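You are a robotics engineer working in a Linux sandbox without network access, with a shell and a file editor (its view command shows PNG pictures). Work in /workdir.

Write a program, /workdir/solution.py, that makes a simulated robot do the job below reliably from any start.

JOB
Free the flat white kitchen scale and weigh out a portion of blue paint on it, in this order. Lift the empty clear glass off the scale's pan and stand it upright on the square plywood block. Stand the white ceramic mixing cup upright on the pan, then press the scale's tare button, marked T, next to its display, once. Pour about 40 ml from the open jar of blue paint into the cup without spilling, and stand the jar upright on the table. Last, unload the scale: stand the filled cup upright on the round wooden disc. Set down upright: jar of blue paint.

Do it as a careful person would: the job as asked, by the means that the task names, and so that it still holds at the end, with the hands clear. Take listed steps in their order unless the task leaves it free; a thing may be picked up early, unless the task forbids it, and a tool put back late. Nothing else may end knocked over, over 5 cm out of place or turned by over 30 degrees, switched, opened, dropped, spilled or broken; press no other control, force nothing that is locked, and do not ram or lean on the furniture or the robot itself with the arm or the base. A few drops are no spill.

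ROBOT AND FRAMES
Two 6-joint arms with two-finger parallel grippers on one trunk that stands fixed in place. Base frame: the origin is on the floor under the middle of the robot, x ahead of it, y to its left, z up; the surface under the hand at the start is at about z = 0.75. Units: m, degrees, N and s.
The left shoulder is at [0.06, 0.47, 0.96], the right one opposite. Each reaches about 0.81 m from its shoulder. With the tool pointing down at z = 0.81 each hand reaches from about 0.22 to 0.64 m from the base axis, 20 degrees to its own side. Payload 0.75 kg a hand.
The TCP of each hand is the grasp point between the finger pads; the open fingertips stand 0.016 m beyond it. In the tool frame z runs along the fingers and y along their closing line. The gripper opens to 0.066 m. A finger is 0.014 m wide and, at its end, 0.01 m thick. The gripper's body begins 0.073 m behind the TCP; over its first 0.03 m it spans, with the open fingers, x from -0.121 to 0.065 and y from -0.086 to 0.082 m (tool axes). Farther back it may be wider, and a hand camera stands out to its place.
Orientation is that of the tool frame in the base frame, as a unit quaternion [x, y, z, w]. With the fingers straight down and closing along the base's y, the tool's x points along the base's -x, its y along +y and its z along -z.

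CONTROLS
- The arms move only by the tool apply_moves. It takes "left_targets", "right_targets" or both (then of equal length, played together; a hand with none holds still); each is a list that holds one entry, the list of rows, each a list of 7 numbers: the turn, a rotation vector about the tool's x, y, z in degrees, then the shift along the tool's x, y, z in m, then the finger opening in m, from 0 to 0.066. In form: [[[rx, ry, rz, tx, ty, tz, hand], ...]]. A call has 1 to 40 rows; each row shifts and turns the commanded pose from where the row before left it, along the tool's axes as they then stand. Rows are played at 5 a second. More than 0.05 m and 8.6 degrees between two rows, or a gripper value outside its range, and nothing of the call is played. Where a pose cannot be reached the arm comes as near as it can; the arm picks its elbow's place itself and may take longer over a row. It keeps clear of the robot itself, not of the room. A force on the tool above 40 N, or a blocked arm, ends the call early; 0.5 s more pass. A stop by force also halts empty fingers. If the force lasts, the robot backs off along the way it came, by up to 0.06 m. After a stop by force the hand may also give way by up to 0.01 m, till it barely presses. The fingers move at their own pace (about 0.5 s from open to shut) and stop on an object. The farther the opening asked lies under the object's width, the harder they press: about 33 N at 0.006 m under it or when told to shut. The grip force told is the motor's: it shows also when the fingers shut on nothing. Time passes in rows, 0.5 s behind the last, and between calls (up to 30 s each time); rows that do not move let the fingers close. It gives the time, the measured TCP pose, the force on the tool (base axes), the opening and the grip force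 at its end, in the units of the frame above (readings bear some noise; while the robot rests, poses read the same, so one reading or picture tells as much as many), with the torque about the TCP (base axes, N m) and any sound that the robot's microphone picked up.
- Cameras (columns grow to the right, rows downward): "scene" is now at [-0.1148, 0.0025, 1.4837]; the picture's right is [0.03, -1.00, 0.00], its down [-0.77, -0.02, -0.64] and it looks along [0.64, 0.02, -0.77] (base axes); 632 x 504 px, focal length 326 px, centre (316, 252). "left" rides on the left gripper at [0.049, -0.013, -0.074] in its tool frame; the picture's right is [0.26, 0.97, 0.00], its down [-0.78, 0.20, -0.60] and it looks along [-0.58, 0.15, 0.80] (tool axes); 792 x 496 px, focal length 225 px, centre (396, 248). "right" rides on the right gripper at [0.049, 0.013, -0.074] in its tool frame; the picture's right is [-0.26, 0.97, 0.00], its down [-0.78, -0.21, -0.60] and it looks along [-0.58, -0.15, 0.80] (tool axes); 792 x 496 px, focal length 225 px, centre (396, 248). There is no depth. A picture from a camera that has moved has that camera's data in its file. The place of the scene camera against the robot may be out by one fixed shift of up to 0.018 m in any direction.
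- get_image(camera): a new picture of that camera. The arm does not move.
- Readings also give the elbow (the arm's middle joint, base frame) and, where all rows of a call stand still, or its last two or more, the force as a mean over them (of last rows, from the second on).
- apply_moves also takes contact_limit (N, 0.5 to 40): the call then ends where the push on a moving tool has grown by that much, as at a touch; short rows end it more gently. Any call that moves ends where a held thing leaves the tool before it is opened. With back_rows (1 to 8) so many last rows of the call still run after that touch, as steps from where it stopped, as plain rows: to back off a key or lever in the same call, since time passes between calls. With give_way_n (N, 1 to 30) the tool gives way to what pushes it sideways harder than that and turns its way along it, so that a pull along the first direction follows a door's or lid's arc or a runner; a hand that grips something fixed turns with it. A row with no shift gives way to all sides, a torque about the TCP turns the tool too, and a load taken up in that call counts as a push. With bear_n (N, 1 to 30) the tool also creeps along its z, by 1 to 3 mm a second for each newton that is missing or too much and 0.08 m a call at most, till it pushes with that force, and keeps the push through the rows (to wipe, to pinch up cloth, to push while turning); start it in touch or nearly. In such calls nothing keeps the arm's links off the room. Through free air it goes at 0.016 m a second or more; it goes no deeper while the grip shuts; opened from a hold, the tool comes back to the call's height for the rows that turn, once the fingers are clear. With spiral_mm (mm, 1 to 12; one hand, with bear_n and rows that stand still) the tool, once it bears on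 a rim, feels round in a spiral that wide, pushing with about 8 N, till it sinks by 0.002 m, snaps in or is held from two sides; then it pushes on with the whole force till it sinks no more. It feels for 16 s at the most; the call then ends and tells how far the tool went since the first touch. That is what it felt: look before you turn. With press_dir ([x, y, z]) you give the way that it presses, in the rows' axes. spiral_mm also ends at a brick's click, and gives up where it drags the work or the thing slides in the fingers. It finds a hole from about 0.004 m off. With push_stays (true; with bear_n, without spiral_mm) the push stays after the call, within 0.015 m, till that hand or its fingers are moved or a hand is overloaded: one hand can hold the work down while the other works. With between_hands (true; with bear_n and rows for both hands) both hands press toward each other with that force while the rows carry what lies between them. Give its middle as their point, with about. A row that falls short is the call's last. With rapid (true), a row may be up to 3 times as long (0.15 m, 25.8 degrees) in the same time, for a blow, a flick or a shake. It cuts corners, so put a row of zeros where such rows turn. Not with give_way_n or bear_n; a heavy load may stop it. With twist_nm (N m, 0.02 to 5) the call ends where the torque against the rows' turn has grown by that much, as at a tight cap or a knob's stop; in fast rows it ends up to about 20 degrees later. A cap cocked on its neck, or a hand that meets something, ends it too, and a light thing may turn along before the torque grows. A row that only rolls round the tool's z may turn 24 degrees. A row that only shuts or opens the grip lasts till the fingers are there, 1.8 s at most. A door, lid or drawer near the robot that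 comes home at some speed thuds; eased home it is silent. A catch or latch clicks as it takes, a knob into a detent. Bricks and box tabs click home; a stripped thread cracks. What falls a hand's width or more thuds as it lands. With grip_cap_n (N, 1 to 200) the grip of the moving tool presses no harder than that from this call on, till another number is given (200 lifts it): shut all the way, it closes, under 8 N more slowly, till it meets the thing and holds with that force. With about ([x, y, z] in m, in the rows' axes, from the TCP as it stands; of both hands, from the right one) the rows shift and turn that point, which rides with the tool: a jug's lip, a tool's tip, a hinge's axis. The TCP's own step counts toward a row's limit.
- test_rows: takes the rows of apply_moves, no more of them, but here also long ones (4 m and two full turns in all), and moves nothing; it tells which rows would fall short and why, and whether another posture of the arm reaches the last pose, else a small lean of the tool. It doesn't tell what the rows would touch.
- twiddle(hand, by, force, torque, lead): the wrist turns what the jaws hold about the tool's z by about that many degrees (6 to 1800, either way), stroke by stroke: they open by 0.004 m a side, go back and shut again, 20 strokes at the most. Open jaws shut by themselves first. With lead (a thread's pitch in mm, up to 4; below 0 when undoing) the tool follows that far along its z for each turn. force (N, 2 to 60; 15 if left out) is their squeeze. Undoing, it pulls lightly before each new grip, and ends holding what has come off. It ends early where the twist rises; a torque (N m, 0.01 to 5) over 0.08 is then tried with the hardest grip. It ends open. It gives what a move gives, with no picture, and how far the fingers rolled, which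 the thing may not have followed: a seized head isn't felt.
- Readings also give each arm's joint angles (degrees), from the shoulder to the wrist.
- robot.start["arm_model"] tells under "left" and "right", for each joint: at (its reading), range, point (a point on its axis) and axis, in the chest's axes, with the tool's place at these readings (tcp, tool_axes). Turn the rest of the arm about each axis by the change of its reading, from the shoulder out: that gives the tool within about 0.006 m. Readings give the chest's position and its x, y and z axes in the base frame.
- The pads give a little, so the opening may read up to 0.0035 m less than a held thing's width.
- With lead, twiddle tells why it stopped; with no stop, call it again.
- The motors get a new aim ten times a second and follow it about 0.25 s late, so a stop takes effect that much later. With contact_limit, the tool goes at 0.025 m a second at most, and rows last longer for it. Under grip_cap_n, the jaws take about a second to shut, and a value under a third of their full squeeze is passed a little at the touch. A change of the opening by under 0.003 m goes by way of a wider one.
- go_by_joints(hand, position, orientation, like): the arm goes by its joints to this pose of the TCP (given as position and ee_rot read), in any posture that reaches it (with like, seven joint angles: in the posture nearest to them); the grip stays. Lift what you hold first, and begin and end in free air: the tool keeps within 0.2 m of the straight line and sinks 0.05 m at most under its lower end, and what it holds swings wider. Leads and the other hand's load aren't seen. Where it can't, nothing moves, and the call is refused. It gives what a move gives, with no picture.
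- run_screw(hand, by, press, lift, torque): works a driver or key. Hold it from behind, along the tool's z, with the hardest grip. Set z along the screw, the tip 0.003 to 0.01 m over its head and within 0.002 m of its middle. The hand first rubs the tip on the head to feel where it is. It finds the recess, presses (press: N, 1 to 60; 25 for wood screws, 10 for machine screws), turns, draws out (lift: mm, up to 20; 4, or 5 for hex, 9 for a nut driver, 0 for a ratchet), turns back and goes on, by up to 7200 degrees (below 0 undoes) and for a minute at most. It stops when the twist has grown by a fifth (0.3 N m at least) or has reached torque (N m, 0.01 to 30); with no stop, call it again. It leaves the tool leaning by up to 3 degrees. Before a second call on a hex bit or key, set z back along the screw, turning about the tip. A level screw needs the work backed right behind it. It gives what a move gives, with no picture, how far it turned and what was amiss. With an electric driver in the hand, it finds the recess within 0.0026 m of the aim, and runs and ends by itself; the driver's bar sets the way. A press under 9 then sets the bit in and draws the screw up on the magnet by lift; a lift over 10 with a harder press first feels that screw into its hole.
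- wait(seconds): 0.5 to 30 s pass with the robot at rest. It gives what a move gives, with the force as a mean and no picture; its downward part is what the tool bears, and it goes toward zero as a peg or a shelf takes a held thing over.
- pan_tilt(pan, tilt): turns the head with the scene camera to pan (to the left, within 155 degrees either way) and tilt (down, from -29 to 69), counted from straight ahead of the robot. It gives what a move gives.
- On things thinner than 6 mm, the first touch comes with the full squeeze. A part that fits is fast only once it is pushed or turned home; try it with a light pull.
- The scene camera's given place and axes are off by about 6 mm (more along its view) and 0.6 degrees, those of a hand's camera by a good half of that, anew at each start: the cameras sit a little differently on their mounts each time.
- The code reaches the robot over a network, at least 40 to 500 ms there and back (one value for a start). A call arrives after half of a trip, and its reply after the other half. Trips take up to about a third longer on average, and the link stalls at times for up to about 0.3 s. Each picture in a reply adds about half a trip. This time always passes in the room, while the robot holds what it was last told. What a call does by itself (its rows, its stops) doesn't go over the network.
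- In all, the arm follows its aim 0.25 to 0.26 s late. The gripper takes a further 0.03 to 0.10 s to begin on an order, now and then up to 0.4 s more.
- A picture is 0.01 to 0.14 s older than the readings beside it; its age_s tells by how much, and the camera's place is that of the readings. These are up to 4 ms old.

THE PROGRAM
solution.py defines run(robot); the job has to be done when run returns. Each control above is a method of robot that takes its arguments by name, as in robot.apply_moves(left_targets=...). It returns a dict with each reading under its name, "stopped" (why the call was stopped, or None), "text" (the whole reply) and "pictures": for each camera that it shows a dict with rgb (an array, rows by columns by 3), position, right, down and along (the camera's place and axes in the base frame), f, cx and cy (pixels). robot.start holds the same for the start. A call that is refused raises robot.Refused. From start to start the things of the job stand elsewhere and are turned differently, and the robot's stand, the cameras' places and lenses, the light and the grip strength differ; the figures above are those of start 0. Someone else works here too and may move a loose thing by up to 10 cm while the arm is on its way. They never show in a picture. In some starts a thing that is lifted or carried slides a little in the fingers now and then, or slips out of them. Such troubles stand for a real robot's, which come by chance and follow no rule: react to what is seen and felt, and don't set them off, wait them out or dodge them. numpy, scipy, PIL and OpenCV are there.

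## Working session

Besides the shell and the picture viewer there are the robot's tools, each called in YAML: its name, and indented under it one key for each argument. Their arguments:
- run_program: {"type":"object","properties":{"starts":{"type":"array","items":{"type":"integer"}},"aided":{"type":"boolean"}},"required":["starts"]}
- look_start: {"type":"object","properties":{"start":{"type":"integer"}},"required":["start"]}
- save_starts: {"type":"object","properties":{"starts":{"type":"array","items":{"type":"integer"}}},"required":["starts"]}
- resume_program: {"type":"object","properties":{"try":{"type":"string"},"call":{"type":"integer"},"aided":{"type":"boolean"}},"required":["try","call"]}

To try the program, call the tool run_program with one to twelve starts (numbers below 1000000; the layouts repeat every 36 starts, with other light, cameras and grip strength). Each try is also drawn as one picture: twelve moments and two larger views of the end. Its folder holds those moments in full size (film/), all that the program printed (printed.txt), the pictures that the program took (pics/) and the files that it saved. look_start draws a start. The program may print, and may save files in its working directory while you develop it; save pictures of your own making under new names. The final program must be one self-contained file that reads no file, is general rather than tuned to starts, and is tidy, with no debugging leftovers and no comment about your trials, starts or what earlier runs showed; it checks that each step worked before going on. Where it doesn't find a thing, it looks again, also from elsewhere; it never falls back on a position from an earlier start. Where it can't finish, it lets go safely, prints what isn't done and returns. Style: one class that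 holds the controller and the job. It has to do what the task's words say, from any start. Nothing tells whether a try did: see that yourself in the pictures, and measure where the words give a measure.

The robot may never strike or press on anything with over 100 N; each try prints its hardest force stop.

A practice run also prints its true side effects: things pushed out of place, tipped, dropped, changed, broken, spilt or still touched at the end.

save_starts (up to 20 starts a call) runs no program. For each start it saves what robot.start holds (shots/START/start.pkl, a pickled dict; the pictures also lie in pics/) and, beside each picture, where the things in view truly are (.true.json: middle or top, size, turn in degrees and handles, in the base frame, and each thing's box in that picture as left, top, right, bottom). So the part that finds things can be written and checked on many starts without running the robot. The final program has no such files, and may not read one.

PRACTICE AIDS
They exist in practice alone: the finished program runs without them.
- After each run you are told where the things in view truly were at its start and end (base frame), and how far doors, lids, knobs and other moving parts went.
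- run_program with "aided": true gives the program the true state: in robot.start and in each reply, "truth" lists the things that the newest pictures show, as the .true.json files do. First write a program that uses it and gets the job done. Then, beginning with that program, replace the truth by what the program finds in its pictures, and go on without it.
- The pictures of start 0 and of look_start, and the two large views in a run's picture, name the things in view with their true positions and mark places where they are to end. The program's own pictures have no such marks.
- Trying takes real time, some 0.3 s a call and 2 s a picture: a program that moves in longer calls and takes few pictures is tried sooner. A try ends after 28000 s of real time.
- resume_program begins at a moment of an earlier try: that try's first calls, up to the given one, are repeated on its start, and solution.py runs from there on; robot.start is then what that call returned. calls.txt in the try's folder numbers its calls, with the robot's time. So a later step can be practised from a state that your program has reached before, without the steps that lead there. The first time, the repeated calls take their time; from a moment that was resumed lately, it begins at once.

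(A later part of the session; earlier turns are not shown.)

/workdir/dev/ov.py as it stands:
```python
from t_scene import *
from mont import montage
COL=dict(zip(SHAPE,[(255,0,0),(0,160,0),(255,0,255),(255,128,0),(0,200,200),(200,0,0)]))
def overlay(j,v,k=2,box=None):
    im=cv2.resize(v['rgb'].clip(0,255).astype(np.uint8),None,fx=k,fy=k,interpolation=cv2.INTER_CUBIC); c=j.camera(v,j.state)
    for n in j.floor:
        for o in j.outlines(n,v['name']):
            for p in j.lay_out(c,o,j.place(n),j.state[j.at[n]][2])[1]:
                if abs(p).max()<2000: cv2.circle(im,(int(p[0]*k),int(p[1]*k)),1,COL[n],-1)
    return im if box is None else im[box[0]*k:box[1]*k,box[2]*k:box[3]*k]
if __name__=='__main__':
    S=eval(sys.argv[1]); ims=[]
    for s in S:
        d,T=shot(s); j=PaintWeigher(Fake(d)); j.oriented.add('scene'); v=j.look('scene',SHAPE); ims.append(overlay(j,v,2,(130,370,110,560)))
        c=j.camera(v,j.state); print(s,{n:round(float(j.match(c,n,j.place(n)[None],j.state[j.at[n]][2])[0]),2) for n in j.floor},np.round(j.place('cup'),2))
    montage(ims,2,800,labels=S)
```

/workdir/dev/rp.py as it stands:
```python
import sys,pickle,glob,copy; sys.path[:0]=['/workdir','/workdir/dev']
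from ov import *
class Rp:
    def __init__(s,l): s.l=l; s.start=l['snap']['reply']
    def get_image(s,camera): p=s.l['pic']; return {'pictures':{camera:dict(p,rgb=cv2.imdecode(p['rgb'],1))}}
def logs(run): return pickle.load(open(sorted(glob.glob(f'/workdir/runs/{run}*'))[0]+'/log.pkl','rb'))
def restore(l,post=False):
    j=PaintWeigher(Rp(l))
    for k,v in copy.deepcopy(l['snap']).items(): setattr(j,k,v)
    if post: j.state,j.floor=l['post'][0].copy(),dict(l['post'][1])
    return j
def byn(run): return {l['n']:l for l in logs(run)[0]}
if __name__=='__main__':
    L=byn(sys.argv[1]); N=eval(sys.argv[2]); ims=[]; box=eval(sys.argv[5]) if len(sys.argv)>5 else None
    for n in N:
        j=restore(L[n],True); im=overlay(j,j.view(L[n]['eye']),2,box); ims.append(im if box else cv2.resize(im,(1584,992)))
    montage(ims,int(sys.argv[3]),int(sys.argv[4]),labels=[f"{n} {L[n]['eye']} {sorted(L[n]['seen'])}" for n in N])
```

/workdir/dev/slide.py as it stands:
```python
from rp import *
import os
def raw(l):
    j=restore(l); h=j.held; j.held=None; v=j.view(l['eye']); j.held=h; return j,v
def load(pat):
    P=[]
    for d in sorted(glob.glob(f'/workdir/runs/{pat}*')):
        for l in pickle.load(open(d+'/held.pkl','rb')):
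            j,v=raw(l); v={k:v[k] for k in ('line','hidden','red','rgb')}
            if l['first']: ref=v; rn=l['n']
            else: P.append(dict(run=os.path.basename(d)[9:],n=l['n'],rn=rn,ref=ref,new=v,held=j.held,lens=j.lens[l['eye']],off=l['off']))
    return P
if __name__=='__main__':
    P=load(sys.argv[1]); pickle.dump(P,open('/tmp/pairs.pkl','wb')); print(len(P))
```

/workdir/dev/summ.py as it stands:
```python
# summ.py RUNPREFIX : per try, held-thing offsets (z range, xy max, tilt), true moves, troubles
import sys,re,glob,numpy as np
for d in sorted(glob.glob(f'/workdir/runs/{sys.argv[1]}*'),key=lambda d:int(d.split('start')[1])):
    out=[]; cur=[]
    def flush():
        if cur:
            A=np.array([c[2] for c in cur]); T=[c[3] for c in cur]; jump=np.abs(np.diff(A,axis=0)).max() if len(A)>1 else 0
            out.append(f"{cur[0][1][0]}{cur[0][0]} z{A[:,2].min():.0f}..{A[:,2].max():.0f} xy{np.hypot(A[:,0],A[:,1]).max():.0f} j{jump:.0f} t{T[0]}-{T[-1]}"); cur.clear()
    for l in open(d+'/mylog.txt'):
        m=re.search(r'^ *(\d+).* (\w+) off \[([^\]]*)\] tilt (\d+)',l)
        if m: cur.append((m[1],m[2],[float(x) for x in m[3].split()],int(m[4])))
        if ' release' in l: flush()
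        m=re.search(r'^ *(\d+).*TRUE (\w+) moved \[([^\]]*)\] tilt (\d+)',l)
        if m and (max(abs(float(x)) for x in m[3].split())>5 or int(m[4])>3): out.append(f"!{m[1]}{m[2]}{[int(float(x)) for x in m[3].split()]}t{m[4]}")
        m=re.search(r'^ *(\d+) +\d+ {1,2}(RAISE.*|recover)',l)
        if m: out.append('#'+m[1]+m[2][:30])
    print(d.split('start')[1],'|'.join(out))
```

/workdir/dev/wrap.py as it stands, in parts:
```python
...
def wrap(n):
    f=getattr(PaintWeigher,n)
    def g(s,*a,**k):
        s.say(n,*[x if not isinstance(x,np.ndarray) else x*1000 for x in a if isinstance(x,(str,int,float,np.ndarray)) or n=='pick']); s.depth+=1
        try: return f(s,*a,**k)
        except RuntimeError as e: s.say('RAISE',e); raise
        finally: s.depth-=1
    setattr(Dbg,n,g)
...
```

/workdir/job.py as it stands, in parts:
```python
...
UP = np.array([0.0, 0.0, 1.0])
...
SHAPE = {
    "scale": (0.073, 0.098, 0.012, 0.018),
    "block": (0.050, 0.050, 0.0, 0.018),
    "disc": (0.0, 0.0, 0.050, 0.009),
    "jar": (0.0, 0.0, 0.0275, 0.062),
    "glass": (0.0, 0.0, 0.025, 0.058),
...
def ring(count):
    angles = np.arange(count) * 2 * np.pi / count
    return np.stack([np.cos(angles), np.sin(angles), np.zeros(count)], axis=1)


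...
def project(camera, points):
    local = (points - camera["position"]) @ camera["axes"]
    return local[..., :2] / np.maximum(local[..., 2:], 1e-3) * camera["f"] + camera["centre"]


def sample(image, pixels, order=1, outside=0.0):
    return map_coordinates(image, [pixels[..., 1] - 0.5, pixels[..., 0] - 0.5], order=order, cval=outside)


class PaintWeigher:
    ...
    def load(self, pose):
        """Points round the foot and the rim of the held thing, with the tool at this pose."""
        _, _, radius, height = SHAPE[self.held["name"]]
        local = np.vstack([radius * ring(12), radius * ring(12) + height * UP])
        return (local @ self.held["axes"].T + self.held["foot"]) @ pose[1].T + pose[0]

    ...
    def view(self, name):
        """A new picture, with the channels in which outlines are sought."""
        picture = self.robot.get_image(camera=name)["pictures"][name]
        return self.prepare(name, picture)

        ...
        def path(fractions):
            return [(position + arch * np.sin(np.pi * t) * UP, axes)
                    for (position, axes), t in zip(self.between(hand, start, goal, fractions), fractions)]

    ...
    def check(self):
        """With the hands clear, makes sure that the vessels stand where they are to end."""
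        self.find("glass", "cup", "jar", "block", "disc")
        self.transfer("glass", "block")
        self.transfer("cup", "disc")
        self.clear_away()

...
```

run_program:
  starts: [116,64,127,120,66,67,68,69,70,71,40,57]
  aided: true

```text
start 116: the program ran to its end; ended at 678 s after 331 calls; force stops 0; side effects: none; picture: runs/018_start116/film.png
truly, at the start (base frame, m): spare rinse glass middle [0.45, 0.118, 0.797], turned -90.0 degrees; plywood block middle [0.262, -0.276, 0.759], turned -145.0 degrees; mixing cup middle [0.385, 0.368, 0.776], turned -46.0 degrees; kitchen scale pan top [0.45, 0.118, 0.768], turned 0.0 degrees; jar of blue paint middle [0.404, -0.066, 0.781], turned -83.0 degrees; white table top [0.669, -0.462, 0.75], turned -90.0 degrees; wooden disc middle [0.669, 0.179, 0.754], turned 114.0 degrees; kitchen scale middle [0.45, 0.1, 0.759], turned 0.0 degrees
truly, at the end (base frame, m): spare rinse glass middle [0.266, -0.274, 0.797], turned -112.0 degrees; plywood block middle [0.262, -0.276, 0.759], turned -145.0 degrees; mixing cup middle [0.675, 0.172, 0.785], turned -68.0 degrees; kitchen scale pan top [0.45, 0.118, 0.768], turned 0.0 degrees; jar of blue paint middle [0.401, -0.096, 0.781], turned -79.0 degrees; white table top [0.669, -0.462, 0.75], turned -90.0 degrees; wooden disc middle [0.672, 0.178, 0.754], turned 114.0 degrees
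truly, parts that move: black turntable turns from 0 (shut) to 360 (open) degrees: -0 at the start, -0 to -0 on the way, -0 at the end; kitchen scale tare button slides from 0 (shut) to 2 (open) mm: -0 at the start, -0 to 2 on the way, -0 at the end
The glass has slid in the fingers and is taken anew.
The cup has slid in the fingers and is taken anew.
The cup has slid in the fingers and is taken anew.
Done, with 52 g of paint in the cup.
sim 677s real 2026s calls 331 pics 54

start 64: the program ran to its end; ended at 371 s after 210 calls; force stops 0; side effects: none; picture: runs/018_start64/film.png
truly, at the start (base frame, m): spare rinse glass middle [0.35, 0.118, 0.797], turned -90.0 degrees; plywood block middle [0.329, -0.22, 0.759], turned -140.0 degrees; mixing cup middle [0.264, 0.362, 0.776], turned 16.0 degrees; kitchen scale pan top [0.35, 0.118, 0.768], turned 0.0 degrees; kitchen scale tare button middle [0.405, 0.014, 0.769], slid to -0.0 (shut 0.0, open 0.002); jar of blue paint middle [0.428, -0.077, 0.781], turned -74.0 degrees; white table top [0.569, -0.462, 0.75], turned -90.0 degrees; wooden disc middle [0.428, 0.378, 0.754], turned 53.0 degrees; kitchen scale middle [0.35, 0.1, 0.759], turned 0.0 degrees; black turntable middle [0.636, -0.182, 0.813], turned to -0.0 degrees (shut 0.0, open 360.0)
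truly, at the end (base frame, m): spare rinse glass middle [0.332, -0.222, 0.797], turned -148.0 degrees; plywood block middle [0.33, -0.219, 0.759], turned -140.0 degrees; mixing cup middle [0.43, 0.375, 0.785], turned 31.0 degrees; kitchen scale pan top [0.35, 0.118, 0.768], turned 0.0 degrees; jar of blue paint middle [0.429, -0.08, 0.781], turned -71.0 degrees; white table top [0.569, -0.462, 0.75], turned -90.0 degrees; wooden disc middle [0.429, 0.378, 0.754], turned 53.0 degrees; rinse glass middle [0.585, -0.374, 0.779], turned -105.0 degrees
truly, parts that move: kitchen scale tare button slides from 0 (shut) to 2 (open) mm: -0 at the start, -0 to 2 on the way, -0 at the end; black turntable turns from 0 (shut) to 360 (open) degrees: -0 at the start, -0 to -0 on the way, -0 at the end
Done, with 52 g of paint in the cup.
sim 370s real 1419s calls 210 pics 41

start 127: the program ran to its end; ended at 452 s after 228 calls; force stops 0; side effects: none; picture: runs/018_start127/film.png
truly, at the start (base frame, m): spare rinse glass middle [0.45, 0.118, 0.797], turned -90.0 degrees; plywood block middle [0.311, -0.138, 0.759], turned 125.0 degrees; mixing cup middle [0.366, 0.34, 0.776], turned -176.0 degrees; kitchen scale pan top [0.45, 0.118, 0.768], turned 0.0 degrees; kitchen scale tare button middle [0.505, 0.014, 0.769], slid to -0.0 (shut 0.0, open 0.002); jar of blue paint middle [0.45, -0.134, 0.781], turned -69.0 degrees; white table top [0.669, -0.462, 0.75], turned -90.0 degrees; wooden disc middle [0.667, 0.265, 0.754], turned -35.0 degrees; kitchen scale middle [0.45, 0.1, 0.759], turned 0.0 degrees
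truly, at the end (base frame, m): spare rinse glass middle [0.314, -0.141, 0.797], turned -163.0 degrees; plywood block middle [0.311, -0.139, 0.759], turned 125.0 degrees; mixing cup middle [0.669, 0.26, 0.785], turned 156.0 degrees; kitchen scale pan top [0.45, 0.118, 0.768], turned 0.0 degrees; jar of blue paint middle [0.282, -0.005, 0.781], turned -20.0 degrees; white table top [0.669, -0.462, 0.75], turned -90.0 degrees; wooden disc middle [0.668, 0.265, 0.754], turned -35.0 degrees
truly, parts that move: kitchen scale tare button slides from 0 (shut) to 2 (open) mm: -0 at the start, -0 to 2 on the way, -0 at the end; black turntable turns from 0 (shut) to 360 (open) degrees: -0 at the start, -0 to -0 on the way, -0 at the end
Done, with 51 g of paint in the cup.
sim 452s real 1583s calls 228 pics 44

start 120: the program ran to its end; ended at 513 s after 226 calls; force stops 0; side effects: none; picture: runs/018_start120/film.png
truly, at the start (base frame, m): spare rinse glass middle [0.4, 0.168, 0.797], turned -90.0 degrees; plywood block middle [0.323, -0.245, 0.759], turned -156.0 degrees; mixing cup middle [0.228, 0.349, 0.776], turned 138.0 degrees; kitchen scale pan top [0.4, 0.168, 0.768], turned 0.0 degrees; kitchen scale tare button middle [0.455, 0.064, 0.769], slid to -0.0 (shut 0.0, open 0.002); jar of blue paint middle [0.346, -0.122, 0.781], turned -113.0 degrees; white table top [0.619, -0.412, 0.75], turned -90.0 degrees; wooden disc middle [0.525, 0.374, 0.754], turned -17.0 degrees; kitchen scale middle [0.4, 0.15, 0.759], turned 0.0 degrees; black turntable middle [0.686, -0.132, 0.813], turned to -0.0 degrees (shut 0.0, open 360.0); rinse glass middle [0.635, -0.324, 0.779], turned -105.0 degrees
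truly, at the end (base frame, m): spare rinse glass middle [0.326, -0.246, 0.797], turned -127.0 degrees; plywood block middle [0.323, -0.245, 0.759], turned -156.0 degrees; mixing cup middle [0.527, 0.371, 0.785], turned -138.0 degrees; kitchen scale pan top [0.4, 0.168, 0.768], turned 0.0 degrees; jar of blue paint middle [0.346, -0.123, 0.781], turned -113.0 degrees; white table top [0.619, -0.412, 0.75], turned -90.0 degrees; wooden disc middle [0.526, 0.374, 0.754], turned -17.0 degrees; rinse glass middle [0.635, -0.324, 0.779], turned -105.0 degrees
truly, parts that move: kitchen scale tare button slides from 0 (shut) to 2 (open) mm: -0 at the start, -0 to 2 on the way, -0 at the end; black turntable turns from 0 (shut) to 360 (open) degrees: -0 at the start, -0 to -0 on the way, -0 at the end
Done, with 51 g of paint in the cup.
sim 512s real 1647s calls 226 pics 49

start 66: the program ran to its end; ended at 426 s after 253 calls; force stops 0; side effects: none; picture: runs/018_start66/film.png
truly, at the start (base frame, m): spare rinse glass middle [0.4, 0.218, 0.797], turned -90.0 degrees; plywood block middle [0.457, -0.195, 0.759], turned 171.0 degrees; mixing cup middle [0.298, 0.408, 0.776], turned -7.0 degrees; kitchen scale pan top [0.4, 0.218, 0.768], turned 0.0 degrees; kitchen scale tare button middle [0.455, 0.114, 0.769], slid to -0.0 (shut 0.0, open 0.002); jar of blue paint middle [0.3, 0.013, 0.781], turned -117.0 degrees; white table top [0.619, -0.362, 0.75], turned -90.0 degrees; wooden disc middle [0.64, 0.394, 0.754], turned 40.0 degrees; kitchen scale middle [0.4, 0.2, 0.759], turned 0.0 degrees; black turntable middle [0.686, -0.082, 0.813], turned to -0.0 degrees (shut 0.0, open 360.0)
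truly, at the end (base frame, m): spare rinse glass middle [0.461, -0.197, 0.797], turned -143.0 degrees; plywood block middle [0.457, -0.195, 0.759], turned 171.0 degrees; mixing cup middle [0.645, 0.398, 0.785], turned 9.0 degrees; kitchen scale pan top [0.4, 0.218, 0.768], turned 0.0 degrees; jar of blue paint middle [0.299, 0.012, 0.781], turned -117.0 degrees; white table top [0.619, -0.362, 0.75], turned -90.0 degrees; wooden disc middle [0.641, 0.394, 0.754], turned 40.0 degrees
truly, parts that move: kitchen scale tare button slides from 0 (shut) to 2 (open) mm: -0 at the start, -0 to 2 on the way, -0 at the end; black turntable turns from 0 (shut) to 360 (open) degrees: -0 at the start, -0 to -0 on the way, -0 at the end
The glass has slid in the fingers and is taken anew.
Done, with 53 g of paint in the cup.
sim 426s real 1488s calls 253 pics 46

start 67: the program ran to its end; ended at 401 s after 201 calls; force stops 0; side effects: none; picture: runs/018_start67/film.png
truly, at the start (base frame, m): spare rinse glass middle [0.45, 0.218, 0.797], turned -90.0 degrees; plywood block middle [0.25, -0.114, 0.759], turned 94.0 degrees; mixing cup middle [0.355, 0.376, 0.776], turned 24.0 degrees; kitchen scale pan top [0.45, 0.218, 0.768], turned 0.0 degrees; jar of blue paint middle [0.517, -0.069, 0.781], turned -25.0 degrees; white table top [0.669, -0.362, 0.75], turned -90.0 degrees; wooden disc middle [0.625, 0.357, 0.754], turned 162.0 degrees; kitchen scale middle [0.45, 0.2, 0.759], turned 0.0 degrees; black turntable middle [0.736, -0.082, 0.813], turned to -0.0 degrees (shut 0.0, open 360.0)
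truly, at the end (base frame, m): spare rinse glass middle [0.251, -0.117, 0.797], turned -142.0 degrees; plywood block middle [0.25, -0.115, 0.759], turned 94.0 degrees; mixing cup middle [0.627, 0.354, 0.785], turned 22.0 degrees; kitchen scale pan top [0.45, 0.218, 0.768], turned 0.0 degrees; jar of blue paint middle [0.521, -0.067, 0.781], turned -24.0 degrees; white table top [0.669, -0.362, 0.75], turned -90.0 degrees; wooden disc middle [0.628, 0.357, 0.754], turned 162.0 degrees
truly, parts that move: black turntable turns from 0 (shut) to 360 (open) degrees: -0 at the start, -0 to -0 on the way, -0 at the end; kitchen scale tare button slides from 0 (shut) to 2 (open) mm: -0 at the start, -0 to 2 on the way, -0 at the end
Done, with 52 g of paint in the cup.
sim 400s real 1377s calls 201 pics 40

start 68: the program ran to its end; ended at 408 s after 213 calls; force stops 0; side effects: none; picture: runs/018_start68/film.png
truly, at the start (base frame, m): spare rinse glass middle [0.45, 0.218, 0.797], turned -90.0 degrees; plywood block middle [0.292, -0.106, 0.759], turned -54.0 degrees; mixing cup middle [0.401, 0.409, 0.776], turned -138.0 degrees; kitchen scale pan top [0.45, 0.218, 0.768], turned 0.0 degrees; jar of blue paint middle [0.495, -0.019, 0.781], turned 101.0 degrees; white table top [0.669, -0.362, 0.75], turned -90.0 degrees; wooden disc middle [0.697, 0.292, 0.754], turned -106.0 degrees; kitchen scale middle [0.45, 0.2, 0.759], turned 0.0 degrees
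truly, at the end (base frame, m): spare rinse glass middle [0.294, -0.107, 0.797], turned -137.0 degrees; plywood block middle [0.292, -0.107, 0.759], turned -54.0 degrees; mixing cup middle [0.703, 0.288, 0.785], turned 179.0 degrees; kitchen scale pan top [0.45, 0.218, 0.768], turned 0.0 degrees; jar of blue paint middle [0.498, -0.022, 0.781], turned 102.0 degrees; white table top [0.669, -0.362, 0.75], turned -90.0 degrees; wooden disc middle [0.701, 0.291, 0.754], turned -107.0 degrees
truly, parts that move: black turntable turns from 0 (shut) to 360 (open) degrees: -0 at the start, -0 to -0 on the way, -0 at the end; kitchen scale tare button slides from 0 (shut) to 2 (open) mm: -0 at the start, -0 to 2 on the way, -0 at the end
The cup has slid in the fingers and is taken anew.
Done, with 53 g of paint in the cup.
sim 407s real 1472s calls 213 pics 42

start 69: the program ran to its end; ended at 485 s after 237 calls; force stops 0; side effects: none; picture: runs/018_start69/film.png
truly, at the start (base frame, m): spare rinse glass middle [0.45, 0.118, 0.797], turned -90.0 degrees; plywood block middle [0.273, -0.157, 0.759], turned 19.0 degrees; mixing cup middle [0.352, 0.334, 0.776], turned -10.0 degrees; kitchen scale pan top [0.45, 0.118, 0.768], turned 0.0 degrees; jar of blue paint middle [0.491, -0.12, 0.781], turned 96.0 degrees; white table top [0.669, -0.462, 0.75], turned -90.0 degrees; wooden disc middle [0.608, 0.301, 0.754], turned 17.0 degrees; kitchen scale middle [0.45, 0.1, 0.759], turned 0.0 degrees
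truly, at the end (base frame, m): spare rinse glass middle [0.275, -0.16, 0.797], turned -43.0 degrees; plywood block middle [0.275, -0.155, 0.759], turned 19.0 degrees; mixing cup middle [0.617, 0.303, 0.785], turned 26.0 degrees; kitchen scale pan top [0.45, 0.118, 0.768], turned 0.0 degrees; kitchen scale tare button middle [0.505, 0.014, 0.769], slid to -0.0 (shut 0.0, open 0.002); jar of blue paint middle [0.369, -0.07, 0.781], turned 110.0 degrees; white table top [0.669, -0.462, 0.75], turned -90.0 degrees; wooden disc middle [0.61, 0.3, 0.754], turned 17.0 degrees
truly, parts that move: black turntable turns from 0 (shut) to 360 (open) degrees: -0 at the start, -0 to -0 on the way, -0 at the end; kitchen scale tare button slides from 0 (shut) to 2 (open) mm: -0 at the start, -0 to 2 on the way, -0 at the end
Done, with 52 g of paint in the cup.
sim 485s real 1651s calls 237 pics 44

start 70: the program ran to its end; ended at 478 s after 295 calls; force stops 0; side effects: none; picture: runs/018_start70/film.png
truly, at the start (base frame, m): spare rinse glass middle [0.4, 0.168, 0.797], turned -90.0 degrees; plywood block middle [0.391, -0.201, 0.759], turned 11.0 degrees; mixing cup middle [0.355, 0.363, 0.776], turned 50.0 degrees; kitchen scale pan top [0.4, 0.168, 0.768], turned 0.0 degrees; kitchen scale tare button middle [0.455, 0.064, 0.769], slid to -0.0 (shut 0.0, open 0.002); jar of blue paint middle [0.453, -0.078, 0.781], turned -29.0 degrees; white table top [0.619, -0.412, 0.75], turned -90.0 degrees; wooden disc middle [0.609, 0.369, 0.754], turned 87.0 degrees; kitchen scale middle [0.4, 0.15, 0.759], turned 0.0 degrees
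truly, at the end (base frame, m): spare rinse glass middle [0.394, -0.201, 0.797], turned -137.0 degrees; plywood block middle [0.393, -0.2, 0.759], turned 11.0 degrees; mixing cup middle [0.613, 0.368, 0.785], turned 48.0 degrees; kitchen scale pan top [0.4, 0.168, 0.768], turned 0.0 degrees; jar of blue paint middle [0.459, -0.077, 0.781], turned -29.0 degrees; white table top [0.619, -0.412, 0.75], turned -90.0 degrees; wooden disc middle [0.611, 0.369, 0.754], turned 86.0 degrees
truly, parts that move: kitchen scale tare button slides from 0 (shut) to 2 (open) mm: -0 at the start, -0 to 2 on the way, -0 at the end; black turntable turns from 0 (shut) to 360 (open) degrees: -0 at the start, -0 to -0 on the way, -0 at the end
The glass has slid in the fingers and is taken anew.
The cup has slid in the fingers and is taken anew.
Done, with 51 g of paint in the cup.
sim 478s real 1532s calls 295 pics 52

start 71: the program ran to its end; ended at 407 s after 219 calls; force stops 0; side effects: none; picture: runs/018_start71/film.png
truly, at the start (base frame, m): spare rinse glass middle [0.45, 0.218, 0.797], turned -90.0 degrees; plywood block middle [0.366, -0.103, 0.759], turned 101.0 degrees; mixing cup middle [0.271, 0.393, 0.776], turned -127.0 degrees; kitchen scale pan top [0.45, 0.218, 0.768], turned 0.0 degrees; kitchen scale tare button middle [0.505, 0.114, 0.769], slid to -0.0 (shut 0.0, open 0.002); jar of blue paint middle [0.524, 0.006, 0.781], turned -63.0 degrees; white table top [0.669, -0.362, 0.75], turned -90.0 degrees; wooden disc middle [0.705, 0.396, 0.754], turned -9.0 degrees; kitchen scale middle [0.45, 0.2, 0.759], turned 0.0 degrees; black turntable middle [0.736, -0.082, 0.813], turned to -0.0 degrees (shut 0.0, open 360.0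)
truly, at the end (base frame, m): spare rinse glass middle [0.367, -0.105, 0.797], turned -71.0 degrees; plywood block middle [0.366, -0.104, 0.759], turned 101.0 degrees; mixing cup middle [0.715, 0.402, 0.785], turned -73.0 degrees; kitchen scale pan top [0.45, 0.218, 0.768], turned 0.0 degrees; jar of blue paint middle [0.526, 0.006, 0.781], turned -63.0 degrees; white table top [0.669, -0.362, 0.75], turned -90.0 degrees; wooden disc middle [0.707, 0.395, 0.754], turned -8.0 degrees
truly, parts that move: kitchen scale tare button slides from 0 (shut) to 2 (open) mm: -0 at the start, -0 to 2 on the way, -0 at the end; black turntable turns from 0 (shut) to 360 (open) degrees: -0 at the start, -0 to -0 on the way, -0 at the end
The cup has slid in the fingers and is taken anew.
Done, with 52 g of paint in the cup.
sim 406s real 1458s calls 219 pics 44

start 40: the program ran to its end; ended at 498 s after 247 calls; force stops 0; side effects: none; picture: runs/018_start40/film.png
truly, at the start (base frame, m): spare rinse glass middle [0.4, 0.218, 0.797], turned -90.0 degrees; plywood block middle [0.281, -0.226, 0.759], turned 66.0 degrees; mixing cup middle [0.361, 0.444, 0.776], turned 21.0 degrees; kitchen scale pan top [0.4, 0.218, 0.768], turned 0.0 degrees; kitchen scale tare button middle [0.455, 0.114, 0.769], slid to -0.0 (shut 0.0, open 0.002); jar of blue paint middle [0.431, -0.088, 0.781], turned 110.0 degrees; white table top [0.619, -0.362, 0.75], turned -90.0 degrees; wooden disc middle [0.575, 0.459, 0.754], turned 26.0 degrees; kitchen scale middle [0.4, 0.2, 0.759], turned 0.0 degrees; black turntable middle [0.686, -0.082, 0.813], turned to -0.0 degrees (shut 0.0, open 360.0); rinse glass middle [0.635, -0.274, 0.779], turned -105.0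 degrees
truly, at the end (base frame, m): spare rinse glass middle [0.286, -0.228, 0.797], turned -154.0 degrees; plywood block middle [0.281, -0.225, 0.759], turned 66.0 degrees; mixing cup middle [0.581, 0.457, 0.785], turned 24.0 degrees; kitchen scale pan top [0.4, 0.218, 0.768], turned 0.0 degrees; jar of blue paint middle [0.434, -0.087, 0.781], turned 110.0 degrees; white table top [0.619, -0.362, 0.75], turned -90.0 degrees; wooden disc middle [0.577, 0.459, 0.754], turned 26.0 degrees; kitchen scale middle [0.4, 0.2, 0.759], turned 0.0 degrees
truly, parts that move: kitchen scale tare button slides from 0 (shut) to 2 (open) mm: -0 at the start, -0 to 2 on the way, -0 at the end; black turntable turns from 0 (shut) to 360 (open) degrees: -0 at the start, -0 to -0 on the way, -0 at the end
The jar has slid in the fingers and is taken anew.
Done, with 52 g of paint in the cup.
sim 498s real 1727s calls 247 pics 47

start 57: the program ran to its end; ended at 340 s after 188 calls; force stops 0; side effects: none; picture: runs/018_start57/film.png
truly, at the start (base frame, m): spare rinse glass middle [0.4, 0.168, 0.797], turned -90.0 degrees; plywood block middle [0.283, -0.125, 0.759], turned 73.0 degrees; mixing cup middle [0.35, 0.356, 0.776], turned 6.0 degrees; kitchen scale pan top [0.4, 0.168, 0.768], turned 0.0 degrees; kitchen scale tare button middle [0.455, 0.064, 0.769], slid to -0.0 (shut 0.0, open 0.002); jar of blue paint middle [0.385, -0.004, 0.781], turned -1.0 degrees; white table top [0.619, -0.412, 0.75], turned -90.0 degrees; wooden disc middle [0.495, 0.438, 0.754], turned 57.0 degrees; kitchen scale middle [0.4, 0.15, 0.759], turned 0.0 degrees
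truly, at the end (base frame, m): spare rinse glass middle [0.28, -0.128, 0.797], turned -93.0 degrees; plywood block middle [0.283, -0.125, 0.759], turned 73.0 degrees; mixing cup middle [0.499, 0.439, 0.785], turned 26.0 degrees; kitchen scale pan top [0.4, 0.168, 0.768], turned 0.0 degrees; jar of blue paint middle [0.373, -0.042, 0.781], turned 57.0 degrees; white table top [0.619, -0.412, 0.75], turned -90.0 degrees; wooden disc middle [0.495, 0.438, 0.754], turned 57.0 degrees
truly, parts that move: kitchen scale tare button slides from 0 (shut) to 2 (open) mm: -0 at the start, -0 to 2 on the way, -0 at the end; black turntable turns from 0 (shut) to 360 (open) degrees: -0 at the start, -0 to -0 on the way, -0 at the end
Done, with 52 g of paint in the cup.
sim 340s real 1191s calls 188 pics 41
```

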